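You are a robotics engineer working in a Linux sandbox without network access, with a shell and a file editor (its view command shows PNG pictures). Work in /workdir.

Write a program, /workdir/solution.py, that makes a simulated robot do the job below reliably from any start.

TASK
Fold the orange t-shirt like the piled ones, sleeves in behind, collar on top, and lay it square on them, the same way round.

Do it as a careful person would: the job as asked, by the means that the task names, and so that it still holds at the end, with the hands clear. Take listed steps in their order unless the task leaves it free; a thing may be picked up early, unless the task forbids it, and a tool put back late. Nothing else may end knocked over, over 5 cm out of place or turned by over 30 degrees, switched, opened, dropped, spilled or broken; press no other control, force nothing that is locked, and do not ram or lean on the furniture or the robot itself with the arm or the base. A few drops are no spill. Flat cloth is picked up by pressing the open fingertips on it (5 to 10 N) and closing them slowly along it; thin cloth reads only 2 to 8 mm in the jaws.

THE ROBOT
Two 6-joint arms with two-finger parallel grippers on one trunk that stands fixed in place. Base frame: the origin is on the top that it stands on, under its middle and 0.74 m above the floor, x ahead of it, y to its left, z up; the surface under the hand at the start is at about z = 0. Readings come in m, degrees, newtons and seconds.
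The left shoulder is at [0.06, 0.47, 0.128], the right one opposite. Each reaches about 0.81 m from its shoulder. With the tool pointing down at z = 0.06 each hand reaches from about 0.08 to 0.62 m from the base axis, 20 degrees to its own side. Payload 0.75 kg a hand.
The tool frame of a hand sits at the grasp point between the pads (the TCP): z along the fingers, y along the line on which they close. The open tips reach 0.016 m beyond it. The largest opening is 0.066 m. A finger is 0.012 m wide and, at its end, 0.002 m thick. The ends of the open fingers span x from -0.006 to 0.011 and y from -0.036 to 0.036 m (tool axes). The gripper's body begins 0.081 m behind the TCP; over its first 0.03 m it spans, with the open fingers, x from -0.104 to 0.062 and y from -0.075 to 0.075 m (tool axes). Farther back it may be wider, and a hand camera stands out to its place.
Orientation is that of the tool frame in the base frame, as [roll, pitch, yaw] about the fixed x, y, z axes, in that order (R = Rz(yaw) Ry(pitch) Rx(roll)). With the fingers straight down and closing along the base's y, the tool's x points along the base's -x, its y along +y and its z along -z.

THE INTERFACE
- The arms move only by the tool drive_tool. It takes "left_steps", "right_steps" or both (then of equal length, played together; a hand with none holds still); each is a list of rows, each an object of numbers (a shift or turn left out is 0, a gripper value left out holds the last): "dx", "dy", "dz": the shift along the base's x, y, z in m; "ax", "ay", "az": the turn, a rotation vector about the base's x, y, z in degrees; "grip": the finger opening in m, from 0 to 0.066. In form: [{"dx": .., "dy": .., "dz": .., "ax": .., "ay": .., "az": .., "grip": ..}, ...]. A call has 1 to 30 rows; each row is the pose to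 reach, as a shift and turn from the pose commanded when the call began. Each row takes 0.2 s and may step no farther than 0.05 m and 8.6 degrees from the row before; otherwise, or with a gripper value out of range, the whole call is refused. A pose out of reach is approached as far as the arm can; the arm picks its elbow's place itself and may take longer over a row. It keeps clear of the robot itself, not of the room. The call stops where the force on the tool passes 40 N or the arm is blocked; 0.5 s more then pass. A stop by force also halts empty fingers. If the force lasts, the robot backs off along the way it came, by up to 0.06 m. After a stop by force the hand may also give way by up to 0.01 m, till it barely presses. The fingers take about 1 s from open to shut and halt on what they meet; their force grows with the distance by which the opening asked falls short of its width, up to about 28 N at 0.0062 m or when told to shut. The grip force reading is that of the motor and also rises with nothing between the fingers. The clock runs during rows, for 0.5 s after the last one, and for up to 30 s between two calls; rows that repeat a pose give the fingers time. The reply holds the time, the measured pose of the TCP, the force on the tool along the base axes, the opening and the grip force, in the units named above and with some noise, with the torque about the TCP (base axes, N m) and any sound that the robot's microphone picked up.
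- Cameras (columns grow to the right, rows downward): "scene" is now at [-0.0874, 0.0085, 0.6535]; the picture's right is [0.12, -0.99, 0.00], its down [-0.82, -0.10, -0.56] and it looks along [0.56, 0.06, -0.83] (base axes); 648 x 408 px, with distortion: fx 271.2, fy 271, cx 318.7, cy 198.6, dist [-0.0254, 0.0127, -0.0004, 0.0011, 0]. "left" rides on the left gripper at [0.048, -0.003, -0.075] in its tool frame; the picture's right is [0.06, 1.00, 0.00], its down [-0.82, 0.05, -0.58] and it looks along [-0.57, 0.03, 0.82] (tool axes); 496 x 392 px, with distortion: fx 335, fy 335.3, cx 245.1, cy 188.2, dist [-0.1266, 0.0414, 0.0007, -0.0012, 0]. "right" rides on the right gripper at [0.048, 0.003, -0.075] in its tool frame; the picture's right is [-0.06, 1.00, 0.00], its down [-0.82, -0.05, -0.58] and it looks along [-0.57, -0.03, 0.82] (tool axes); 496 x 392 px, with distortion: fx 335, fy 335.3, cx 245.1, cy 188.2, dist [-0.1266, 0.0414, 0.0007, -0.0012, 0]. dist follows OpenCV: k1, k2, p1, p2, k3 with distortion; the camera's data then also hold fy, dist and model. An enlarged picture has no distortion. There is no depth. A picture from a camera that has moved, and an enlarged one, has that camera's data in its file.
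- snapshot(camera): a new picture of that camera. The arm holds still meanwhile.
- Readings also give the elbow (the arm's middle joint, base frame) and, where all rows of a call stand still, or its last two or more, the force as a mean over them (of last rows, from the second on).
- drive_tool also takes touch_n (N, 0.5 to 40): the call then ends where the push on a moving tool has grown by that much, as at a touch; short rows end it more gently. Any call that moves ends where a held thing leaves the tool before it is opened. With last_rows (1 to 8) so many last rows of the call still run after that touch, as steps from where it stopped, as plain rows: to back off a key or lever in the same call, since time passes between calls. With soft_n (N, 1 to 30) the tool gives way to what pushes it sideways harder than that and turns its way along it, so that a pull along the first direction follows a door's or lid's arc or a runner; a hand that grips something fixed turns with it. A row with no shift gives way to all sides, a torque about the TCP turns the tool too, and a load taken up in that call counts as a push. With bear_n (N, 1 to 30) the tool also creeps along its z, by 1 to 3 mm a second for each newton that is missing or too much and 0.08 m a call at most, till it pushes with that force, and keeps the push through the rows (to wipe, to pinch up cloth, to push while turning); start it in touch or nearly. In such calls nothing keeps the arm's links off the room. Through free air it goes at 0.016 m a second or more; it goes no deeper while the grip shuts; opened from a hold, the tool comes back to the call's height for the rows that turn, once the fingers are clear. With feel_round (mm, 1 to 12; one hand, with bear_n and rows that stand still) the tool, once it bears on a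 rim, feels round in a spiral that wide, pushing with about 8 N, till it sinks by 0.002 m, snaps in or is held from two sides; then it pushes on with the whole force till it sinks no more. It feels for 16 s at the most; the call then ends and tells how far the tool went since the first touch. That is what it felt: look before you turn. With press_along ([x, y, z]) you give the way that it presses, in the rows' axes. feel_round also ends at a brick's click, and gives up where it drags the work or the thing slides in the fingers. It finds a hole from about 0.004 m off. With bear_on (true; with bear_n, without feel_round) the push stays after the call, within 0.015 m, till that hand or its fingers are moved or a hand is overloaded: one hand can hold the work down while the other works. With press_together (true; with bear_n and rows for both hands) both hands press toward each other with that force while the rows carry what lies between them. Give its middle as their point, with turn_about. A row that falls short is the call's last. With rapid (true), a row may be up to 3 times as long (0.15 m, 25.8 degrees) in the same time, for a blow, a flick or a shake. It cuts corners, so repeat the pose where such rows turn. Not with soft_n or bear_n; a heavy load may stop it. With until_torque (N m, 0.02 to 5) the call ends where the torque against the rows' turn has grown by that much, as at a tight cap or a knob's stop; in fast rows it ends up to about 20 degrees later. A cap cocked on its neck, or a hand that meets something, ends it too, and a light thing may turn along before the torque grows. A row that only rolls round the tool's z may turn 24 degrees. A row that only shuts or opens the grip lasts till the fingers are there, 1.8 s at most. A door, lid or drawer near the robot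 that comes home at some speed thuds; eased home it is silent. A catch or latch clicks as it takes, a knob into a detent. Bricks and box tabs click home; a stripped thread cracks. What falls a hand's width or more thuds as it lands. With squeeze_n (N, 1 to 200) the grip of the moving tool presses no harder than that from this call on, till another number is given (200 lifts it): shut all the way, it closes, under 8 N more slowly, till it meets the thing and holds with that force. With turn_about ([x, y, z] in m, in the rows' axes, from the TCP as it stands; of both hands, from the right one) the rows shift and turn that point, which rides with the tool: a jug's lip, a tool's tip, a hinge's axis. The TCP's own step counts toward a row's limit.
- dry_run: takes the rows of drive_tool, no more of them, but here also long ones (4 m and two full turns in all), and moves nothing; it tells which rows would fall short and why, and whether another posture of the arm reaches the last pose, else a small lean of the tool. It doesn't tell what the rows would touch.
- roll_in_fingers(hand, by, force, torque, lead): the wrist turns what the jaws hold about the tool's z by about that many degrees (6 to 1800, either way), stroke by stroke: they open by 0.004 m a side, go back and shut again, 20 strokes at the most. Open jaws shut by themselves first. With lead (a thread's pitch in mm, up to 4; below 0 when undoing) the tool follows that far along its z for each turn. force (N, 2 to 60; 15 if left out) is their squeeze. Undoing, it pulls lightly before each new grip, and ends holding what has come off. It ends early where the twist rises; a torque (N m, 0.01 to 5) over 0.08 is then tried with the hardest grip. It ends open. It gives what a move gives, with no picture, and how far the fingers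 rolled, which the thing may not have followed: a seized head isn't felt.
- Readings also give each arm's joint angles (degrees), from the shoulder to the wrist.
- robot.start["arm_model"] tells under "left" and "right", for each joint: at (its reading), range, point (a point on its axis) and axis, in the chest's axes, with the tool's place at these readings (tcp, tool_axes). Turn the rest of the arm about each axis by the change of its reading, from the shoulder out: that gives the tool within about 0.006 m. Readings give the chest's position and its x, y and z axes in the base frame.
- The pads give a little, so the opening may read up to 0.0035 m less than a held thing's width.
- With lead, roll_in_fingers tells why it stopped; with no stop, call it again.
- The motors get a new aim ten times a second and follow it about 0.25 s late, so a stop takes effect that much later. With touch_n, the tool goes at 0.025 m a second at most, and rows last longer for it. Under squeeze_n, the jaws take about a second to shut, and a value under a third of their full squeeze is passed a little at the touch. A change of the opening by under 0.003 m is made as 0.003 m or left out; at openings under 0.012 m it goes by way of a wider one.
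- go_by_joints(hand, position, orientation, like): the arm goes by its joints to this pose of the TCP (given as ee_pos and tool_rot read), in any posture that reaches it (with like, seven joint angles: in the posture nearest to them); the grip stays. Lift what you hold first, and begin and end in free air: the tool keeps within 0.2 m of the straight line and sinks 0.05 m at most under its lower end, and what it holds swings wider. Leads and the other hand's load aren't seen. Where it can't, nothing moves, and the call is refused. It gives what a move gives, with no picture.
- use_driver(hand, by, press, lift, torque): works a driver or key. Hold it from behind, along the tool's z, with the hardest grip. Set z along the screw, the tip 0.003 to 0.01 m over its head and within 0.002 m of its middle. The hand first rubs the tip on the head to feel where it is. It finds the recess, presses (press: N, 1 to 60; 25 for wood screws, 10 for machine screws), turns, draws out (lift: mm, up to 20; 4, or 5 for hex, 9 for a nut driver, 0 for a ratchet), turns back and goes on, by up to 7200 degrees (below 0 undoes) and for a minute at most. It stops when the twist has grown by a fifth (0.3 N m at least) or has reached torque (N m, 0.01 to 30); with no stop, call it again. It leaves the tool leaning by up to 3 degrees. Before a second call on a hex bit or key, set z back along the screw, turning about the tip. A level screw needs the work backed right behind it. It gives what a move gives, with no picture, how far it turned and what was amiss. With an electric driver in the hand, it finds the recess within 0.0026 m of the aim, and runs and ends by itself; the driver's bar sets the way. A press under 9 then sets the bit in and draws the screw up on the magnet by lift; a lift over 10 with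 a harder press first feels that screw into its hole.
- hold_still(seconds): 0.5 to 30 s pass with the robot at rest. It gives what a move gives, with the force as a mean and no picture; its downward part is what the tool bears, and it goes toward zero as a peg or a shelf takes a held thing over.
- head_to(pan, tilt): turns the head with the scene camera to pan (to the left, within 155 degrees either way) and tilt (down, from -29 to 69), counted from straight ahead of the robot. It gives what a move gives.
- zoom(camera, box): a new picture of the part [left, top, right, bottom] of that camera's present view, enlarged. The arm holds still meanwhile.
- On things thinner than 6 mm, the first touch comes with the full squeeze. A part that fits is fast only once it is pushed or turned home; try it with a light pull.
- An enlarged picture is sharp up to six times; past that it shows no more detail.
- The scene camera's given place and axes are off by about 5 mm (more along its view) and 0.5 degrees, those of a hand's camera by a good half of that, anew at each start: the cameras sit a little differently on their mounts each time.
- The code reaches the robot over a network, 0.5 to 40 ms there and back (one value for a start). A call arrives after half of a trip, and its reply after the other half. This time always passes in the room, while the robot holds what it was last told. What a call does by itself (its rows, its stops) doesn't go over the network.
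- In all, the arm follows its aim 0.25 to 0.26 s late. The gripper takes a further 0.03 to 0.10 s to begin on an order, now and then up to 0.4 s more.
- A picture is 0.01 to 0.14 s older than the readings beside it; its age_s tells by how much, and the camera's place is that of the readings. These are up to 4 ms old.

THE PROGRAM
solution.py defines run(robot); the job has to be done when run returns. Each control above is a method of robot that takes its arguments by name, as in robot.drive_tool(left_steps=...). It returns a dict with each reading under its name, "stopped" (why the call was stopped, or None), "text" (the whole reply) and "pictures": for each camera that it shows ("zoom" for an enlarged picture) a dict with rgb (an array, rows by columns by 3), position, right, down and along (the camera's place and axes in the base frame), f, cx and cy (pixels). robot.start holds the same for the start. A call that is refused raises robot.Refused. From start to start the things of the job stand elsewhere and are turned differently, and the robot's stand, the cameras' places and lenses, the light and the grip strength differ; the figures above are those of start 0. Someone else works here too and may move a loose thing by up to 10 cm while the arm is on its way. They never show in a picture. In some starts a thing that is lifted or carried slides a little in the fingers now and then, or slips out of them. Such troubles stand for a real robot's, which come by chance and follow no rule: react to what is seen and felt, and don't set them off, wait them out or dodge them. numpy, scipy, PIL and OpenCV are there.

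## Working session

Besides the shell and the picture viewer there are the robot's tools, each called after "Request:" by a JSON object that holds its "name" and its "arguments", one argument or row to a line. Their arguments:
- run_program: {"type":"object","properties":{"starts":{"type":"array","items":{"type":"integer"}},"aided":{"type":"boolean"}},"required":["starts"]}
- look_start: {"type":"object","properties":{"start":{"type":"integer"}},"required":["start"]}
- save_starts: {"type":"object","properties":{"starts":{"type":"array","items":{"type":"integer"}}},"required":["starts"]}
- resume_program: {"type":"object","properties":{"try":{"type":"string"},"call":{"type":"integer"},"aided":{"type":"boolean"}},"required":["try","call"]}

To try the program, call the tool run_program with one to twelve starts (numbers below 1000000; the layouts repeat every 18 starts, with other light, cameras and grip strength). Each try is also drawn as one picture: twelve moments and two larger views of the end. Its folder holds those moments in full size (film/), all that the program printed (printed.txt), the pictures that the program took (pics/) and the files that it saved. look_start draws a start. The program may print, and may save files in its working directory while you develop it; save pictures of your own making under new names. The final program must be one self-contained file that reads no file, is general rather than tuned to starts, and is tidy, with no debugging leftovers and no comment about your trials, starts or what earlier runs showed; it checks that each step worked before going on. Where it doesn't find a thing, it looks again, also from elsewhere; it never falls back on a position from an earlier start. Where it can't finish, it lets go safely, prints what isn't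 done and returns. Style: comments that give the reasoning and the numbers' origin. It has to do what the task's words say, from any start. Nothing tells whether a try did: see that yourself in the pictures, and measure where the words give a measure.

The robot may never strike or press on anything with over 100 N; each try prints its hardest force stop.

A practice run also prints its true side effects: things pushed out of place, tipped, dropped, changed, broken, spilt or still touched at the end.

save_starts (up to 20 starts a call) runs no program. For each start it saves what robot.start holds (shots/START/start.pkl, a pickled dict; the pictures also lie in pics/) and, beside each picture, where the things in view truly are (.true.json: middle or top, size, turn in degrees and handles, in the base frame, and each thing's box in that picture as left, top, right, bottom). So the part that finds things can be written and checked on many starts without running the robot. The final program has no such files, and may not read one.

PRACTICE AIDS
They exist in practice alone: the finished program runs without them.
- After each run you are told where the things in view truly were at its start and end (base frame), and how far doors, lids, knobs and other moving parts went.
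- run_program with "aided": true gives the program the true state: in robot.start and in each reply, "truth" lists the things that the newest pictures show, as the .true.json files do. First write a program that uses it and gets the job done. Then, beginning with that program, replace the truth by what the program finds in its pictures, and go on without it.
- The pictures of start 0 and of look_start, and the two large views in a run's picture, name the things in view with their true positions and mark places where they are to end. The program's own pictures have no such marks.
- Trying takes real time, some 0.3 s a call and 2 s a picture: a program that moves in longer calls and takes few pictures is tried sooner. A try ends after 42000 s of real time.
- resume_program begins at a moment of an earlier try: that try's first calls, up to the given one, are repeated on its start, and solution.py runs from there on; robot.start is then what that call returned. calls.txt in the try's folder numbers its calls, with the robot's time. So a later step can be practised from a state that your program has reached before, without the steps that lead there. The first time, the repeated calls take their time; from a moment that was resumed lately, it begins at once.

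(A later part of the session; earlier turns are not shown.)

```bash
cd /workdir; sed -n 720,1075p dev/sol.py; cat solution.py
```

```text
        # A hand that leans out to reach would hang its body on the pile, so there the left one pushes first, fingertips leading.
        hand = 'left' if way < 0 and stretch('right', beside(0, lever, 0.04)) > 0.58 else 'right'
        travel = length
        while hand == 'left' and stretch(hand, beside(travel, lever, 0)) > 0.68 and abs(travel) > 0.04:
            travel -= way * 0.01

        def pose(travel, gap, z):
            yaw = pile(travel).angle + way * 90 - self.veer[way]
            return {hand: arms.pose(hand, at(beside(travel, lever, gap), z), leaned(pointing(yaw), 10, yaw), (3, 1))}
        note('  shove', hand, length, round(bend, 2), 'to', pile(travel))
        arms.follow([pose(0, 0.04, 0.14)], speed=0.24, grip=0.066)
        self.unmoved()
        for gap in (0.04, 0.07, 0.1):
            arms.follow([pose(0, gap, 0.1), pose(0, gap, 0.006)], speed=0.2, grip=0.066)
            self.bear([hand], 4)
            # On the table the fingertips read under 0.012; higher, they stand on something.
            if arms.tip(hand)[2] < 0.014:
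                break
            arms.follow([arms.shifted([hand], 0.08 * UP)])
        else:
            raise Again('no room beside the pile')
        z = arms.tip(hand)[2]
        if hand == 'right':
            arms.follow([pose(f * travel, 0, z) for f in np.linspace(0, 1, 6)], speed=0.1, bear_n=4, press_along=PRESS_DOWN)
        else:
            # Fingers that lean this far would dig into the table, so they hover. The soft joints swallow 0.02 of the first lift.
            arms.follow([arms.shifted([hand], 0.028 * UP)], speed=0.1)
            for part in np.linspace(0, travel, 2 + int(abs(travel) / 0.04)):
                arms.follow([pose(part, 0, z + 0.007)], speed=0.1)
        self.pile = pile(travel)
        arms.follow([arms.shifted([hand], at(-0.025 * way * self.pile.y, 0.012)), arms.shifted([hand], at(-0.035 * way * self.pile.y, 0.13))])
        self.park([hand])
        return self.pile

    def move_pile(self, miss, at_worst=1.0):
        """Push the pile until miss is under 1; after six pushes, under at_worst will do."""
        pile = self.find_pile()
        for pushes in range(10):
            if miss(*pile.origin, pile.angle) < (1.0 if pushes < 6 else at_worst):
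                return
            length, bend = plan_push(pile, miss, self.arms.shoulder['right'])
            expected = self.shove(length, bend)
            self.home = self.home or pile
            pile = self.find_pile()
            if abs(length) > 0.1:
                self.veer[np.sign(length)] += 0.6 * np.clip(wrap(pile.angle - expected.angle), -5, 5)
        raise Failed('the pile does not go where it is pushed')

    # ------------------------------------------------------------ the steps

    def make_room(self):
        """Bring the loose shirt to where both hands reach its right end, and the pile out of the way of its hem."""
        self.find_pile()
        goal = Frame((0.30, 0.02), -19)
        for distance, angle in ((0.015, 4), (0.04, 9), (0.05, 12)):
            loose = self.loose_shirt()
            if loose.near(goal, distance, angle):
                break
            # Both spots lie where all three panels overlap.
            self.slide(loose, goal, {'left': (0.037, 0.38), 'right': (0.035, 0.019)})
        # The hem will lie at y = -0.33, and the gripper that holds it reaches 0.05 farther.
        if self.pile.world(PILED)[:, 1].max() > -0.365:
            self.move_pile(around(Frame((self.pile.origin[0], -0.56), self.pile.angle), 0.045, 20))

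    def first_side(self):
        """Hang the shirt by its right sleeve and hem corner, lay it out on its front and fold the held side in over its back."""
        arms, s = self.arms, 0.166
        loose = self.loose_shirt()
        # The sleeve's upper edge leaves the shoulder at -59 degrees and is 0.19 long. The sleeve's lower part is doubled under it,
        # so only a shallow bite near the cuff, where the sleeve is 0.04 wide, is sure to miss that part.
        sleeve = Frame(loose.origin, loose.angle - 59)
        self.grasp({'left': Grip(sleeve.world((0.19 - P['cuff'], 0)), -sleeve.y, pointing(sleeve.angle), sleeve.x, P['cuff'], P['bite'], 1.0, 0.02, True)})
        # Lifting the sleeve bares the hem's corner.
        lying = arms.shifted(['left'], 0.01 * UP)
        self.carry([arms.shifted(['left'], [0, 0.02, 0.06]), {'left': arms.pose('left', at(loose.world((0, 0.125)), 0.23), pointing(-70))}])
        self.picture()
        try:
            self.grasp({'right': Grip(loose.world((0.045, -0.094)), unit(loose.angle - 96), pointing(loose.angle - 6), unit(loose.angle - 6))}, False)
        except Again:
            self.park(['right'])
            arms.follow([lying])
            raise
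        # The fold is to run along x = 0.165, clear of the arms' plates. The sleeve's flap is the longer one.
        fold, longer = 0.165, {'left': 0.857 * s - 0.022, 'right': 0.0}
        y = {'left': 0.311 - 0.55 * s, 'right': -0.285}
        more = dict.fromkeys(HANDS, 0.0)

        def tips(x, z, lean, slack=0.0, droop=0.0):
            """Hands with the hem's corner at x from the fold and height z; the longer flap goes on from there, leaning toward the robot."""
            onward = np.array([-np.sin(np.radians(lean)), 0, np.cos(np.radians(lean))])
            return {h: arms.pose(h, np.array([fold + x + more[h], y[h] * (1 - slack), z]) + (longer[h] - droop * (h == 'left')) * onward,
                                 pointing(-90), (1, 5)) for h in HANDS}
        droop, lift, taut = P['droop'], P['lift'], -P['taut'] / 0.52
        self.carry([arms.shifted(HANDS, 0.05 * UP), tips(0.17, 0.27, 0, 0.17, 0.04), tips(0.22, 0.40, 0, 0, droop), tips(0.32, 0.54 + lift, 0, taut, droop),
                    tips(0.413, 0.581 + lift, 0, taut, droop)])
        self.robot.head_to(pan=0, tilt=25)
        self.picture()
        self.robot.head_to(pan=0, tilt=50)
        # Down and back at 45 degrees lays the hanging cloth out; then the flap goes up and over.
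        self.carry([tips(0.378, 0.49 + lift / 2, 5, taut, droop), tips(0.056, 0.203, 25, taut), tips(-0.02, 0.135, 28, taut)])
        self.picture()
        self.carry([tips(-0.032, 0.088, -5), tips(0.014, 0.054, -52), tips(0.028, 0.024, -88)])
        # The body is 0.497 wide and is to end 0.264 wide, so one fold leaves 0.38. A fold moves by half of what the hand does.
        width = self.widths(Frame((fold - 0.035, 0), 0), 0.0, P['first'], np.arange(0.0, -0.29, -0.02))
        more['right'] = 0.02 if width is None else float(np.clip(2 * (np.polyval(width, y['right']) - P['first']), 0, 0.05))
        more['left'] = P['extra']
        note('  more', more, width)
        self.carry([tips(0.028, 0.018, -90)], 0.12)
        self.picture()
        self.release(HANDS)

    def smooth(self):
        """Draw out a ridge across the shirt, which shows as missing length."""
        arms = self.arms
        shape = self.shape(90, straight=0.33)
        for rounds in range(3):
            missing, frame, (x, y) = SHIRT_LENGTH - shape.length, shape.frame, shape.collar
            if missing < 0.014 + 0.004 * rounds or missing > 0.13:
                break
            if shape.length > P['pinch'] + 0.03 * rounds:
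                self.slide(frame, frame, {'left': (x + 0.04, y - 0.05), 'right': (x + 0.02, shape.foot + 0.05)}, 0.006, missing + 0.02)
            else:
                # A pleat this deep would lie under the pressing finger, so the shirt is drawn by its edges: beside the collar and at the hem.
                way = {'left': frame.y, 'right': -frame.y}
                self.grasp({'left': Grip(frame.world((x + 0.1, y - 0.02)), frame.y, pointing(frame.angle), deep=0.022),
                            'right': Grip(frame.world((x + 0.06, shape.foot)), -frame.y, pointing(frame.angle), deep=0.022)})
                pulled = {h: arms.tip(h) + at((missing / 2 + 0.008) * way[h], 0) for h in HANDS}
                self.carry([{h: arms.pose(h, pulled[h] + 0.025 * UP, pointing(frame.angle)) for h in HANDS}], 0.1)
                self.release(HANDS)
            shape = self.shape(90, straight=0.33)
        if shape.length < 0.64 or shape.area < 0.235:
            raise Failed('the shirt does not lie flat')

    def second_side(self):
        """Fold the far side in, held by the sleeve's upper edge and the hem's corner."""
        arms, top, hem = self.arms, 'left', 'right'
        shape = self.shape(90, straight=0.33)
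        if shape.width(shape.foot + 0.05) < 0.34:
            raise Failed('the far side does not lie spread')
        frame = shape.frame
        x, _, head = shape.profile(0)
        station = min(shape.collar[0] + P['far_u'], x[-1] - 0.025)
        near = np.abs(x - station + 0.01) < 0.025
        edge = np.polyfit(x[near], head[near], 1)
        out = frame.angle + np.clip(90 + np.degrees(np.arctan(edge[0])), 45, 65)
        yaws = {top: out - 90, hem: frame.angle + 90}
        self.grasp({top: Grip(frame.world((station, np.polyval(edge, station))), unit(out), pointing(yaws[top])),
                    hem: Grip(shape.edge_point(1, shape.corner(1) + 0.018), shape.outward(1), pointing(yaws[hem]), -frame.y)})
        # The width aimed at is the pile's; at the shoulder it gives way by half to keeping the collar in the middle.
        y = shape.collar[1] - 0.04
        aim = {top: (shape.collar[0] - shape.side(-1, y)) / 2 + 0.75 * P['strip'], hem: P['strip']}
        ends = frame.world([(shape.side(-1, y) + aim[top], y), (shape.side(-1, shape.foot) + aim[hem], shape.foot)])
        line = Frame(ends[0], azimuth(ends[0] - ends[1]) - 90)
        held = {h: line.local(arms.tip(h)) for h in HANDS}
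        # Folding mirrors the sleeve's slanting edge in the fold line, and its hand turns along.
        turn = {top: 2 * wrap(line.angle - out) * P['far_turn'], hem: 0.0}
        pull = {top: P['top_pull'], hem: 0.87}
        note('  flap', held, turn, aim)
        more = dict.fromkeys(HANDS, 0.0)

        def tips(across, up, part):
            """Hands at those shares of their flap's width from the fold line and above the table, part of the way through their turn."""
            place = lambda h: line.world((across * held[h][0] * (pull[h] if across < 0 else 1) - more[h], held[h][1]))
            return {h: arms.pose(h, at(place(h), 0.018 + up * held[h][0]), pointing(yaws[h] + part * turn[h]), (1, 1)) for h in HANDS}
        self.carry([tips(0.95, 0.15, 0.05), tips(0.55, 0.55, 0.25), tips(0, 0.8, 0.5), tips(-0.35, 0.45, 0.75), tips(-0.6, 0.13, 1)])
        # The flap is stopped short, as it can be drawn farther but not pushed back. The fold's loop spreads 0.004 when let go.
        width = self.widths(line, -0.27, 0.0, np.arange(-0.06, -0.62, -0.03))
        for h, y in ((top, -0.06), (hem, -0.6)):
            excess = 0.15 * held[h][0] if width is None else np.polyval(width, y) + 0.004 - aim[h]
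            more[h] = float(np.clip(2 * excess, 0, 0.6 * held[h][0]))
        note('  more', more, width)
        self.carry([tips(-0.6, 0, 1)])
        self.release(HANDS)

    def line_up(self):
        """Slide the strip to the left, until both hands reach its hem."""
        goal = Frame((0.305, -0.035), -4)
        for distance, angle in ((0.02, 4), (0.045, 8), (0.06, 10)):
            shape = self.shape(90)
            if shape.width(0) > 0.33:
                raise Failed('the sides are not folded in')
            now = Frame(shape.frame.world(((shape.side(1, shape.foot) + shape.side(-1, shape.foot)) / 2, shape.foot)), shape.frame.angle)
            if now.near(goal, distance, angle):
                return
            self.slide(now, goal, {'left': (0, shape.length - 0.12), 'right': (0, 0.05)}, 0.012, float(np.clip(SHIRT_LENGTH - shape.length, 0.005, 0.03)))

    @staticmethod
    def collar_line(plan, frame, guess, stations, reach):
        """The x in frame of the collar's tips, from the shirt's upper edge at those stations; None if too little of it shows."""
        found = [plan.edge(frame.world((guess - np.interp(abs(u), *HEAD.T), u)), frame.x, reach, reach) for u in stations]
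        found = [f for f in found if f is not None]
        note('  collar line', round(guess, 3), np.round(found, 3))
        return guess + np.median(found) if len(found) >= 3 else None

    def halve(self):
        """Fold the hem up to just below the shoulders."""
        arms = self.arms
        shape = self.shape(86)
        if shape.length < 0.58:
            raise Failed('the shirt does not lie at full length')
        along, wish, grips = shape.frame.y, pointing(shape.frame.angle), {}
        for h, sign in zip(HANDS, (-1, 1)):
            y = shape.corner(sign)
            grips[h] = Grip(shape.frame.world((shape.side(sign, y + 0.04) - sign * 0.022, y)), -along, wish, shape.outward(sign), 0.022, P['hem_deep'], 9)
        self.grasp(grips)
        frame = Frame((arms.tip('left') + arms.tip('right')) / 2, azimuth(along))
        side = {h: frame.local(arms.tip(h))[1] for h in HANDS}
        tips = lambda x, z, stiff=(1, 3): {h: arms.pose(h, at(frame.world((x, side[h])), z), wish, stiff) for h in HANDS}
        # Lifting the hem up and to the right tows the collar back into the right hand's reach.
        apex, back = P['apex'], -0.22 - frame.origin[1]
        self.carry([tips(-0.01, 0.05), tips(0.6 * back, 0.5 * apex), tips(back, apex)])
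        guess = back + 0.389
        picture = self.picture()
        collar = self.collar_line(Plan(picture, 0.006), frame, guess, np.arange(-0.12, 0.121, 0.015), 0.1) or guess
        # The towed end strays sideways, so the frame is turned about the hands to point at it. Its folded sides are 0.03 thick.
        plan = Plan(picture, 0.015)
        sides = [[plan.edge(frame.world((collar - below, sign * 0.135)), sign * frame.y, 0.07, 0.07) for below in np.arange(0.055, 0.12, 0.01)]
                 for sign in (1, -1)]
        strays = [(left - right) / 2 for left, right in zip(*sides) if None not in (left, right)]
        turned = frame.angle + np.degrees(np.median(strays or [0.0]) / (collar - 0.06 - back))
        note('  strays', np.round(strays, 3), round(turned - frame.angle, 1))
        frame = Frame(frame.world((back, 0)) - back * unit(turned), turned)
        goal = collar - P['short']
        self.carry([tips(goal - 0.33, 0.33), tips(goal - 0.16, 0.19, (1, 2)), tips(goal - 0.035, 0.06, (1, 1))])
        seen = [self.collar_line(self.close_up(h, frame.world((collar, side[h]))), frame, collar, side[h] + np.sign(side[h]) * np.arange(-0.06, 0.011, 0.01), 0.04)
                for h in HANDS]
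        goal = np.mean([c for c in seen if c is not None] or [collar]) - P['short']
        self.carry([tips(goal, 0.024, (1, 1))], 0.1)
        self.release(HANDS, at(P['hem_sweep'] * along, 0.01))

    def packet(self, collar_about):
        shape = self.shape(collar_about, 0.012)
        if not 0.3 < shape.length < 0.42:
            raise Failed('the shirt is not folded to the size of the pile')
        return shape

    def aside(self):
        """Slide the packet to the left, to leave the middle to the pile."""
        goal = Frame((0.315, 0.262), 13)
        for distance, angle in ((0.02, 4), (0.04, 9), (0.05, 12)):
            frame = self.packet(95).frame
            if frame.near(goal, distance, angle):
                return
            self.slide(frame, goal, {'left': (0.06, 0.095), 'right': (-0.06, -0.12)}, 0.018)

    def fetch(self):
        self.move_pile(in_reach_of_both, 1.5)

    def place(self):
        """Lift the packet by its folded end and lay it over onto the pile, collar first, which turns its front up."""
        arms = self.arms
        self.find_pile()
        pile = self.top_shirt
        shape = self.packet(103)
        frame, deep, margin = shape.frame, P['deep'], P['margin']
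        apart = np.interp(margin, (0.03, 0.045, 0.06, 0.075), (10, 16, 22, 28))
        sign = {'left': 1, 'right': -1}
        grips = {}
        for h in HANDS:
            # The grippers' long sides face each other, so the hands lean apart. Turned a little, both do so nearer to their shoulders.
            yaw = frame.angle + 90 + sign[h] * 90 + P['askew']
            y = shape.corner(sign[h])
            grips[h] = Grip(frame.world((shape.side(sign[h], y + 0.04) - sign[h] * margin, y)), -frame.y,
                            leaned(pointing(yaw), apart if h == 'left' else max(apart, 24), yaw), shape.outward(sign[h]), margin, deep, P['fold_tilt'])
        self.grasp(grips)
        start = Frame((arms.tip('left') + arms.tip('right')) / 2, frame.angle)
        span = np.linalg.norm(arms.tip('left') - arms.tip('right'))
        lean = {h: np.degrees(np.arcsin(-sign[h] * arms.rot(h).apply(UP)[:2] @ frame.x)) for h in HANDS}
        note('  lean', lean, span)
        hang = shape.length - deep

        def tips(where, y, z, tilt=0.0, part=1.0):
            """Where the reach is short the hands swing about the fold, which bends the cloth but does not wring it."""
            poses = {}
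            for h in HANDS:
                inward = where.angle + 90 + sign[h] * 90
                wish = leaned(leaned(pointing(inward), lean[h] + part * P['flare'], inward), tilt, where.angle - 90)
                position, rot = arms.pose(h, at(where.world((sign[h] * (span + part * P['stretch']) / 2, y)), z), wish)
                poses[h] = position, rot * Rotation.from_euler('z', -P['askew'], degrees=True)
            return poses
        high = hang + PILE_TOP + 0.035
        self.carry([tips(start, 0.01, 0.06, 0, 0), tips(start, 0.035, 0.17, 0, 0.3), tips(start, 0.05, 0.28, 0, 0.6), tips(start, 0.05, high)])
        # The arm hides too much of the pile now for a fine measure, but not for seeing that it has been moved.
        before = self.pile
        if not self.find_pile().near(before, 0.02, 6):
            note('  PILE MOVED')
            pile = self.top_shirt
        end = Frame(pile.world((PILE_FOOT + deep - P['over'], 0)), pile.angle + 90)
        # The collar is set down a little too far out, so that the last of the laying draws the shirt taut.
        first, last = Frame(start.world((0, 0.05)), start.angle), Frame(end.world((0, -hang - P['beyond'])), end.angle)
        self.carry([tips(first.toward(last, f), 0, high) for f in (0.25, 0.5, 0.75, 1)], 0.15)
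        self.picture()
        over = lambda x, z: tips(end, -x, PILE_TOP + z, P['end_tilt'])
        self.pile_top = 0.06
        self.carry([over(hang + P['beyond'] - 0.01, hang + 0.005), over(0.83 * hang, 0.9 * hang), over(0.52 * hang, 0.63 * hang),
                    over(0.2 * hang, 0.31 * hang), over(0.035, 0.06)], 0.12)
        # From here the hands' own cameras see the pile's foot, free of the errors of the arms' readings.
        foot = {}
        for h in HANDS:
            plan = self.close_up(h, pile.world((PILE_FOOT, sign[h] * 0.11)), 0.03)
            found = [plan.edge(pile.world((PILE_FOOT, sign[h] * v)), -pile.x, 0.03, 0.035) for v in np.arange(0.07, 0.125, 0.01)]
            foot[h] = [f for f in found if f is not None]
        note('  foot', {h: np.round(f, 3) for h, f in foot.items()})
        beyond = np.mean([np.median(f) for f in foot.values() if f] or [0.0])
        self.carry([over(-beyond, 0.018)], 0.1)
        self.top_shirt = pile
        self.picture()
        for h in HANDS:
            self.picture(h)
        self.release(HANDS, at(-P['sweep'] * pile.x, 0.006))

    def restore(self):
        """Push the pile back to where it stood: well within the 0.05 and 30 degrees allowed."""
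        if self.home:
            self.move_pile(around(self.home, 0.026, 14), 1.6)

    def let_go(self):
        """Set down whatever is held and take the hands away."""
        arms = self.arms
        holding = [h for h in HANDS if 0.0008 < arms.width(h) < 0.011]
        if holding:
            arms.follow([{h: arms.pose(h, at(arms.tip(h), min(arms.tip(h)[2], 0.1)), arms.rot(h), (1, 1)) for h in holding}], speed=0.15)
        self.release(HANDS)

    def attempt(self, step):
        for left in (2, 1, 0):
            try:
                return step()
            except Again as why:
                note('AGAIN', step.__name__, why)
                if not left:
                    raise
                self.let_go()


def run(robot):
    job = Job(robot)
    job.park()
    try:
        for step in (job.make_room, job.first_side, job.smooth, job.second_side, job.line_up, job.halve, job.aside, job.fetch, job.place):
            job.attempt(step)
    except Failed as why:
        note(f'Not done: the shirt is not folded and on the pile; {why}.')
        job.let_go()
    if hasattr(robot, 'placed'):
        robot.placed(job)
    try:
        job.attempt(job.restore)
    except Failed as why:
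        note(f'Not done: the pile is not back in its place; {why}.')
        job.let_go()
import sys; sys.path.insert(0,'/workdir/dev')
import rig, sol_017 as sol, traceback, numpy as np
V={33:dict(margin=0.06),
   45:dict(margin=0.075),
   0:dict(margin=0.03,flare=15,askew=0),
   1:dict(margin=0.045,askew=10,droop=0.05),
   2:dict(margin=0.045,flare=12,askew=10,pinch=0.7),
   4:dict(margin=0.06,extra=0.038),
   6:dict(margin=0.06,flare=10,extra=0.062),
   8:dict(margin=0.075,droop=0.05,pinch=0.7),
   10:dict(margin=0.075,flare=8),
   12:dict(margin=0.06,flare=10,droop=0.05),
   14:dict(margin=0.045,flare=12,askew=10,extra=0.062),
   17:dict(margin=0.06,stretch=0.0)}
def run(robot):
    n=rig.start_no(); sol.note=rig.log; sol.P.update(V.get(n,{})); rig.log(V.get(n,{}))
    spy=rig.Spy2(robot)
    try: sol.run(spy)
    except Exception: rig.log(traceback.format_exc())
    spy.snapshot(camera='scene')
```

```bash
cd /workdir; cat dev/st.py; cat dev/rig.py; cat dev/sol_common.py; cat dev/t2.py; cat dev/mock.py; ls runs | tail -20
```

```text
import sys,glob,re
sys.path.insert(0,'/workdir/dev')
from util import *
# st.py runno starts|all cols res x0 x1 y0 y1 step : top view of the first Shape after the last call of that step
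no=sys.argv[1]; runs=sorted(glob.glob(f'/workdir/runs/{no}_*'),key=lambda r:int(re.findall(r'start(\d+)',r)[0]))
if sys.argv[2]!='all': runs=[r for r in runs if re.findall(r'start(\d+)',r)[0] in sys.argv[2].split(',')]
cols=int(sys.argv[3]); res,x0,x1,y0,y1=map(float,sys.argv[4:9]); ims=[]
for r in runs:
  for step in sys.argv[9].split(','):
    L=open(r+'/log.txt').read().split('\n'); fs=[f for f in sorted(glob.glob(r+'/pics/*_scene.png')) if not f.split('/')[-1].startswith('000')]
    k=-1; f=None; armed=False
    for i,l in enumerate(L):
        if re.match(r'\s*\d+ \S*'+step,l): armed=True
        if '[scene]' in l:
            k+=1
            if armed and L[i+1].startswith('Shape'): f=fs[k]; armed=False
    if f:
        im=top(load(f),0.008,(x0,x1),(y0,y1),res); cv2.putText(im,re.findall(r'start(\d+)',r)[0]+':'+f.split('/')[-1][:3],(30,34),0,0.6,(255,0,0),2); ims.append(im)
while len(ims)%cols: ims.append(np.zeros_like(ims[0]))
cv2.imwrite('/workdir/view/t.png',np.vstack([np.hstack(ims[i:i+cols]) for i in range(0,len(ims),cols)]))
import sys,os,time,traceback,numpy as np
sys.path.insert(0,'/workdir/dev')
def log(*a):
    with open('log.txt','a') as f: print(*a,file=f)
def start_no(): return int(os.getcwd().split('start')[-1].split('_')[0])
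class Spy:
    """logs every call"""
    def __init__(s,r): s._r=r; s.start=r.start; s.Refused=r.Refused; s.t0=time.time(); s.n=0; s.truth={}; s.piles=''
    def __getattr__(s,name):
        f=getattr(s._r,name)
        def g(**k):
            r=f(**k); s.n+=1
            for t in r.get('truth',[]): s.truth.setdefault(t['name'],t)
            if r.get('truth'): s.piles=[(t['centre'],t['yaw']+90) for t in r['truth'] if 'folded' in t['name']]
            who=[fr.name for fr in traceback.extract_stack()[-6:-1] if fr.name not in('drive','follow','still','run','<dictcomp>','<module>','picture')][-2:]
            if name=='drive_tool':
                hs=[h for h in('left','right') if h+'_steps' in k]
                log(f"{s.n:3d} {'.'.join(who):22s} t={r['t']} ({time.time()-s.t0:.0f}s)",' | '.join(f"{h[0].upper()} {np.round(np.array(r[h+'_ee_pos'])*1000).astype(int)} Fz {r[h+'_wrist_force'][2]} w {r[h+'_width']*1000:.1f}/{r[h+'_gripper_force']:.0f}" for h in hs),r['stopped'] or '')
                extra=[l for l in r['text'].split('\n') if l and not l.startswith(('t:','left_','right_','chest','head','stopped')) and 'joints allow' not in l and 'stops so far' not in l]
                if extra: log('      >',' '.join(extra)[:260])
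            elif name in('snapshot','zoom'): log(f"{s.n:3d}   [{k['camera'] if name=='snapshot' else 'zoom'}]")
            return r
        return g

class Spy2(Spy):
    """adds truth reports"""
    def snapshot(s,**k):
        r=Spy.__getattr__(s,'snapshot')(**k)
        if k['camera']=='scene':
            s.now=r.get('truth',[])
            p=sorted((t for t in s.now if 'folded' in t['name']),key=lambda t:-t['centre'][2])
            s.piles=[(t['centre'][:2],t['yaw']+90) for t in p]
        return r
    def report(s):
        for t in s.now:
            if 'folded' not in t['name']: log('   TRUE',{k:t.get(k) for k in('top_z','neck','corners','own_corners')})
    def placed(s,job):
        import sol_common as c
        c.placed(s,job,log)
import numpy as np
def placed(spy,job,log):
    import sys; sol=sys.modules[type(job).__module__]
    spy.head_to(pan=-15,tilt=50); spy.snapshot(camera='scene'); f=job.top_shirt
    log('PLACED pile',f,spy.piles)
    for t in spy.now:
        if 'folded' not in t['name']:
            log('   top_z',t['top_z'],'neck',np.round(f.local(t['neck']),3).tolist(),'corners',np.round(f.local(t['corners']),3).tolist(),'own',np.round(f.local(t['own_corners']),3).tolist())
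    if job.pile_top>0.05:
        spy.zoom(camera='scene',box=[210,100,450,320])
        arms=job.arms
        arms.follow([{'right':arms.pose('right',sol.at(f.world((-0.02,-0.2)),0.3),sol.pointing(f.angle+90),(1,1))}],speed=0.24,grip=0.066); spy.snapshot(camera='right'); job.park(['right'])
        arms.follow([{'left':arms.pose('left',sol.at(f.world((0,0.27)),0.2),sol.pointing(f.angle-90),(1,1))}],speed=0.24,grip=0.066); spy.snapshot(camera='left'); job.park(['left'])
import sys; sys.path.insert(0,'/workdir/dev')
import mock,sol,rig; from sol import *
rig.log=print
half=np.array([(-0.143,-0.63),(0.2485,-0.63),(0.2485,-0.25),(0.31,-0.25),(0.373,-0.11),(0.214,0),(0.093,0.043),(0.077,0.06),(0.04,0.038),(-0.04,0.038),(-0.077,0.06),(-0.093,0.043),(-0.143,0.025)])
sleeve=np.array([(-0.1,0),(-0.2,-0.08),(-0.17,-0.22),(-0.1,-0.25)])
for v,pile in [(dict(margin=0.03,flare=15),Frame((0.47,-0.68),-19)),(dict(margin=0.045,flare=15,pinch=0.7),Frame((0.39,-0.645),19)),(dict(margin=0.06,flare=12),Frame((0.44,-0.41),0)),(dict(margin=0.075,flare=0,droop=0.05),Frame((0.345,-0.6),-19)),(dict(margin=0.06,flare=0),Frame((0.497,-0.54),-3))]:
    P.update(v); print('=====',v)
    m=mock.Mock(); job=Job(rig.Spy(m) if len(sys.argv)>1 else m); m.pile=[(pile.world(PILED),0.039)]
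    m.polys=[(Frame((0.44,-0.22 if pile.origin[1]<-0.5 else -0.02),5).world(LOOSE),0.006)]
    old,olds=job.slide,job.shove
    def slide(now,goal,*a,**k):
        old(now,goal,*a,**k); m.polys=[(goal.world(now.local(q)),z) for q,z in m.polys]
        if len(a)>2 and now is goal: m.polys=[(f.world(half),0.006),(f.world(sleeve),0.006)]
    def shove(*a):
        goal=olds(*a); m.pile=[(goal.world(PILED),m.pile[0][1]),(goal.world(PILED),0.005),(goal.world(PILED),0.02)]; return goal
    job.slide,job.shove=slide,shove
    oldr=job.release
    def release(*a):
        oldr(*a)
        if sys._getframe(1).f_code.co_name=='smooth': m.polys=[(f.world(half),0.006),(f.world(sleeve),0.006)]
    job.release=release
    job.park(); job.make_room(); job.first_side(); print('-- second')
    f=Frame((0.308,0.26),0); m.polys=[(f.world(half*[1,0.96]),0.006),(f.world(sleeve),0.006)]; job.smooth(); m.polys.pop(); job.second_side(); print('-- halve')
    m.polys=[(Frame((0.308,0.35),0).world(mock.strip(0.143,0.143,0.69)),0.006)]; job.line_up(); job.halve()
    m.polys=[(Frame((0.32,0.17),-4).world(mock.strip(0.14,0.14,0.35)),0.006)]
    for n in ('aside','fetch','place','restore'):
        print('--',n); getattr(job,n)()
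        if n=='place': m.polys=[]; m.pile[0]=(m.pile[0][0],0.06)
    print('t',m.t)
import sys,pickle,numpy as np,cv2
sys.path.insert(0,'/workdir/dev')
from scipy.spatial.transform import Rotation as Rot
def ik(sh,p,R):
    w=p-R.apply([0,0,0.2])-sh; az=np.arctan2(w[1],w[0]); r=np.hypot(w[0],w[1]); d=np.linalg.norm(w); a,b=0.306,0.30
    if d>a+b-0.005: return 'far %.3f'%d
    el=np.degrees(np.pi-np.arccos((a*a+b*b-d*d)/(2*a*b))); up=np.arctan2(w[2],r)+np.arccos((a*a+d*d-b*b)/(2*a*d))
    j2=90-np.degrees(up)-10   # from vertical, approx offset
    fa=up-np.radians(el); f=np.array([np.cos(az)*np.cos(fa),np.sin(az)*np.cos(fa),np.sin(fa)]); z=R.apply([0,0,1])
    j6=np.degrees(np.arccos(np.clip(f@z,-1,1)))
    side=np.array([-np.sin(az),np.cos(az),0]); n=np.cross(f,z); n/=np.linalg.norm(n)+1e-9
    j5=np.degrees(np.arctan2(np.cross(side,n)@f,side@n)); y=R.apply([0,1,0]); j7=np.degrees(np.arctan2(np.cross(n,y)@z,n@y))
    out=[]
    if j6>120: out.append('pitch %.0f'%j6)
    if j6<15: out.append('wrist straight %.0f'%j6)
    if abs(j7)>160: out.append('roll %.0f'%j7)
    if abs(j5)>120: out.append('j5 %.0f'%j5)
    if j2<-70 or el>165: out.append('j2 %.0f el %.0f'%(j2,el))
    return ' '.join(out)
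BALLS=np.array([(-0.09,0,-0.112,0.03),(-0.05,0,-0.13,0.018),(0.05,0,-0.078,0.014)]+[(x,y,-0.093,0.018) for x in(-0.02,0.02) for y in(-0.06,-0.03,0,0.03,0.06)]+[(0,0,z,0.032) for z in(-0.13,-0.165,-0.2)]+[(0,0,-0.04,0.022)])
def balls(sh,p,R):
    w=p-R.apply([0,0,0.2])-sh; az=np.arctan2(w[1],w[0]); r=np.hypot(w[0],w[1]); d=min(np.linalg.norm(w),0.6); a,b=0.306,0.30
    up=np.arctan2(w[2],r)+np.arccos((a*a+d*d-b*b)/(2*a*d)); el=a*np.array([np.cos(az)*np.cos(up),np.sin(az)*np.cos(up),np.sin(up)])
    arm=[(*(sh+el+(w-el)*f),0.035) for f in np.linspace(0,1,8)]
    return np.vstack([np.c_[p+R.apply(BALLS[:,:3]),BALLS[:,3]],arm])
class Mock:
    class Refused(Exception): pass
    def __init__(s,n=8):
        s.start=pickle.load(open(f'/workdir/shots/{n}/start.pkl','rb')); s.t=0; s.polys=[]
        s.p={h:np.array(s.start[h+'_ee_pos']) for h in('left','right')}; s.R={h:Rot.from_euler('xyz',s.start[h+'_tool_rot'],degrees=True) for h in s.p}
        s.w=dict.fromkeys(s.p,0.066); s.f=dict.fromkeys(s.p,0); s.head=(0,50)
    def reply(s):
        r=dict(stopped=None,text='',t=round(s.t,1))
        for h in s.p: r.update({h+'_ee_pos':s.p[h].copy(),h+'_tool_rot':s.R[h].as_euler('xyz',degrees=True),h+'_width':s.w[h],h+'_gripper_force':28,h+'_wrist_force':[0,0,s.f[h]]})
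        return r
    def head_to(s,pan,tilt): s.head=(pan,tilt); s.t+=1; return s.reply()
    def zoom(s,**k): return s.reply()
    def hold_still(s,seconds): s.t+=seconds; return s.reply()
    def drive_tool(s,**k):
        import traceback
        who='.'.join([f.name for f in traceback.extract_stack()[-6:-1] if f.name not in('drive','follow','still','<module>')][-2:])
        SH={h:np.array([0.06,0.47 if h=='left' else -0.47,0.128]) for h in s.p}
        base={h:(s.p[h],s.R[h]) for h in s.p}; hs=[h for h in s.p if k.get(h+'_steps')]; n=len(k[hs[0]+'_steps']); assert n<=30
        bad={h:[] for h in s.p}; gap=(9,); pole=(9,); low=(9,); own=(9,)
        for i in range(n):
            for h in hs:
                r=k[h+'_steps'][i]; p0,R0=base[h]
                p=p0+[r.get(a,0) for a in('dx','dy','dz')]; R=Rot.from_rotvec([r.get(a,0) for a in('ax','ay','az')],degrees=True)*R0
                assert np.linalg.norm(p-s.p[h])<=0.05 and np.degrees((R*s.R[h].inv()).magnitude())<=8.6
                s.p[h],s.R[h]=p,R
                if 'grip' in r: assert 0<=r['grip']<=0.066; s.w[h]=max(r['grip'],0.0025)
                e=ik(SH[h],p,R)
                if e: bad[h].append(f'{p.round(2)} {e}')
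                s.f[h]=k.get('bear_n',0)
            B={h:balls(SH[h],s.p[h],s.R[h]) for h in s.p}; L,R_=B['left'],B['right']
            d=np.linalg.norm(L[:,None,:3]-R_[None,:,:3],axis=-1)-L[:,None,3]-R_[None,:,3]
            gap=min(gap,(round(d.min(),3),np.unravel_index(d.argmin(),d.shape),tuple(s.p['left'].round(2)),tuple(s.p['right'].round(2))))
            for h in hs:
                d=np.hypot(B[h][:,0],B[h][:,1])-B[h][:,3]-np.where(B[h][:,2]<0.12,0.055,0.03); pole=min(pole,(round(d.min(),3),h,int(d.argmin()),tuple(s.p[h].round(2))))
                d=np.linalg.norm(B[h][:16,:3]-np.c_[np.tile(SH[h][:2],(16,1)),np.clip(B[h][:16,2],0,0.2)],axis=1)-B[h][:16,3]-0.06; own=min(own,(round(d.min(),3),h,int(d.argmin()),tuple(s.p[h].round(2))))
                d=B[h][:13,2]-B[h][:13,3]; low=min(low,(round(d.min(),3),h,int(d.argmin()),tuple(s.p[h].round(2))))
        f=lambda t:str(t).replace('np.float64','').replace('np.int64','')
        for h in hs:
            if bad[h]: print('   !!',who,h,len(bad[h]),bad[h][0],'...',bad[h][-1])
        if gap[0]<0.035: print('   !! gap',who,f(gap))
        if pole[0]<0.03: print('   !! pole',who,f(pole))
        if own[0]<0.03: print('   !! own base',who,f(own))
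        if low[0]<0.03: print('   !! low',who,f(low))
        s.t+=0.5+0.2*n; return s.reply()
    def snapshot(s,camera):
        c=dict(s.start['pictures'][camera])
        if camera=='scene':
            R=Rot.from_euler('ZY',s.head,degrees=True); c.update(along=R.apply([1,0,0]),right=R.apply([0,-1,0]),down=R.apply([0,0,-1]))
        else:
            R=s.R[camera]; c.update(position=s.p[camera]+R.apply([0.048,0,-0.075]),right=R.apply([0,1,0]),down=R.apply([-0.819,0,-0.574]),along=R.apply([-0.574,0,0.819]))
        c.pop('dist'); H,W=c['rgb'].shape[:2]; u,v=np.meshgrid(np.arange(W),np.arange(H))
        d=c['along']+((u-c['cx'])/c['f'])[...,None]*c['right']+((v-c['cy'])/c['fy'])[...,None]*c['down']
        im=np.full((H,W,3),200,np.uint8)
        for poly,z in s.polys+getattr(s,'pile',[]):
            m=np.zeros((2400,2400),np.uint8); cv2.fillPoly(m,[((np.array(poly)+1.2)*1000).astype(np.int32)],1)
            t=(z-c['position'][2])/np.minimum(d[...,2],-1e-3); q=np.clip(((c['position']+t[...,None]*d)[...,:2]+1.2)*1000,0,2399).astype(int)
            im[m[q[...,1],q[...,0]]>0]=(200,100,52)
        c['rgb']=im; r=s.reply(); r['pictures']={camera:c}; return r
def strip(w0,w1,L):
    "x across, y to the collar (0 at the tips)"
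    return np.array([(-w0,-L),(w1,-L),(w1,-0.036),(0.093,-0.017),(0.077,0),(0.04,-0.022),(-0.04,-0.022),(-0.077,0),(-0.093,-0.017),(-w0,-0.036)])
016_start33
016_start34
016_start38
016_start39
016_start41
016_start42
016_start43
016_start45
017_start0
017_start1
017_start10
017_start12
017_start14
017_start17
017_start2
017_start33
017_start4
017_start45
017_start6
017_start8
```

View /workdir/start0/pics/000_scene.png

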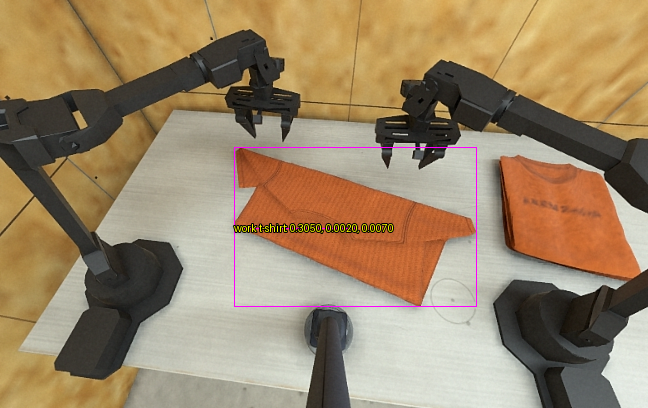

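```bash
cd /workdir; python dev/st.py 015 all 6 0.0018 0.1 0.68 -0.38 0.4 first_side; cp view/t.png view/t15.png; python dev/st.py 017 all 6 0.0018 0.1 0.68 -0.38 0.4 first_side; cat dev/wrap_015.py; grep -n "def first_side" -A52 dev/sol_015.py; grep -n "^P = " -A4 dev/sol_015.py
```

```text
import sys; sys.path.insert(0,'/workdir/dev')
import rig, sol_015 as sol, traceback, numpy as np
V={12:dict(),
   15:dict(taut=0.015),
   13:dict(droop=0.09,lift=0.03),
   17:dict(droop=0.09,lift=0.03,taut=0.015),
   1:dict(s=0.125,taut=0.015,extra=0.03),
   11:dict(s=0.125,droop=0.08,lift=0.02,deep=0.04),
   0:dict(s=0.145,taut=0.01,yaw=-60,deep=0.032),
   2:dict(yaw=-60,extra=0.03,deep=0.04),
   4:dict(droop=0.02,taut=0.01,deep=0.032),
   6:dict(s=0.125,extra=0.01,yaw=-60),
   8:dict(taut=0.025,droop=0.07,lift=0.015,deep=0.04),
   10:dict(s=0.13,taut=0.01,droop=0.07,lift=0.015,extra=0.03,deep=0.032)}
def run(robot):
    n=rig.start_no(); sol.note=rig.log; sol.P.update(V.get(n%18,{})); rig.log(V.get(n%18,{}))
    spy=rig.Spy2(robot)
    try: sol.run(spy)
    except Exception: rig.log(traceback.format_exc())
    spy.snapshot(camera='scene')
723:    def first_side(self):
724-        """Hang the shirt by its right sleeve and hem corner, lay it out on its front and fold the held side in over its back."""
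725-        arms, s = self.arms, P['s']
726-        loose = self.loose_shirt()
727-        # The sleeve's upper edge leaves the shoulder at -59 degrees and is 0.19 long. From 0.11 on, no other panel lies beneath it.
728-        sleeve = Frame(loose.origin, loose.angle - 59)
729-        self.grasp({'left': Grip(sleeve.world((s, 0)), -sleeve.y, pointing(sleeve.angle), sleeve.x, 0.19 - s)})
730-        # Lifting the sleeve bares the hem's corner.
731-        lying = arms.shifted(['left'], 0.01 * UP)
732-        self.carry([arms.shifted(['left'], [0, 0.02, 0.06]), {'left': arms.pose('left', at(loose.world((0, 0.115)), 0.19), pointing(-70))}])
733-        self.picture()
734-        try:
735-            self.grasp({'right': Grip(loose.world((0.045, -0.094)), unit(loose.angle - 96), pointing(loose.angle - 6), unit(loose.angle - 6))}, False)
736-        except Again:
737-            self.park(['right'])
738-            arms.follow([lying])
739-            raise
740-        # The fold is to run along x = 0.165, clear of the arms' plates. The sleeve's flap is the longer one.
741-        fold, longer = 0.165, {'left': 0.857 * s - 0.022, 'right': 0.0}
742-        y = {'left': 0.311 - 0.55 * s, 'right': -0.285}
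743-        more = dict.fromkeys(HANDS, 0.0)
744-
745-        def tips(x, z, lean, slack=0.0, droop=0.0):
746-            """Hands with the hem's corner at x from the fold and height z; the longer flap goes on from there, leaning toward the robot."""
747-            onward = np.array([-np.sin(np.radians(lean)), 0, np.cos(np.radians(lean))])
748-            return {h: arms.pose(h, np.array([fold + x + more[h], y[h] * (1 - slack), z]) + (longer[h] - droop * (h == 'left')) * onward,
749-                                 pointing(-90 if h == 'right' or lean > -10 else P['yaw']), (1, 5)) for h in HANDS}
750-        droop, lift, taut = P['droop'], P['lift'], -P['taut'] / 0.52
751-        self.carry([arms.shifted(HANDS, 0.05 * UP), tips(0.17, 0.27, 0, 0.17, 0.04), tips(0.22, 0.40, 0, 0, droop), tips(0.32, 0.54 + lift, 0, taut, droop),
752-                    tips(0.413, 0.581 + lift, 0, taut, droop)])
753-        self.robot.head_to(pan=0, tilt=25)
754-        self.picture()
755-        self.robot.head_to(pan=0, tilt=50)
756-        # Down and back at 45 degrees lays the hanging cloth out; then the flap goes up and over.
757-        self.carry([tips(0.378, 0.49 + lift / 2, 5, taut, droop), tips(0.056, 0.203, 25, taut), tips(-0.018, 0.14, 30, taut)])
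758-        self.picture()
759-        self.carry([tips(0.005, 0.09, -5), tips(0.052, 0.054, -52), tips(0.066, 0.024, -88)])
760-        # The body is 0.497 wide and is to end 0.264 wide, so one fold leaves 0.38. A fold moves by half of what the hand does.
761-        width = self.widths(Frame((fold, 0), 0), 0.0, P['first'], np.arange(0.0, -0.29, -0.02))
762-        more['right'] = 0.02 if width is None else float(np.clip(2 * (np.polyval(width, y['right']) - P['first']), 0, 0.05))
763-        more['left'] = P['extra']
764-        note('  more', more, width)
765-        self.carry([tips(0.066, 0.018, -90)], 0.12)
766-        self.picture()
767-        self.release(HANDS)
768-
769-    def smooth(self):
770-        """Draw out a ridge across the shirt, which shows as missing length, and tuck in the near sleeve if it sticks out."""
771-        arms = self.arms
772-        shape = self.shape(90, straight=0.33)
773-        for _ in range(2):
774-            if shape.length > SHIRT_LENGTH - 0.014 or shape.length < 0.58:
775-                break
24:P = dict(s=0.135, far_u=0.28, far_turn=0.5, apex=0.44, top_pull=1.05, hem_deep=0.026, short=0.056, deep=0.036, sweep=0.035, press=7,
25-         hem_sweep=0.03, fold_tilt=12, over=0.014, beyond=0.025, end_tilt=18, thin_tilt=2.5, droop=0.05, first=0.38, foot_loop=1,
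26-         lift=0.0, taut=0.0, extra=0.02, yaw=-90, strip=0.264)
27-
28-# Outlines as the scene camera sees them. LOOSE: the shirt as it is left lying, in three panels with its back up; the origin is its
```

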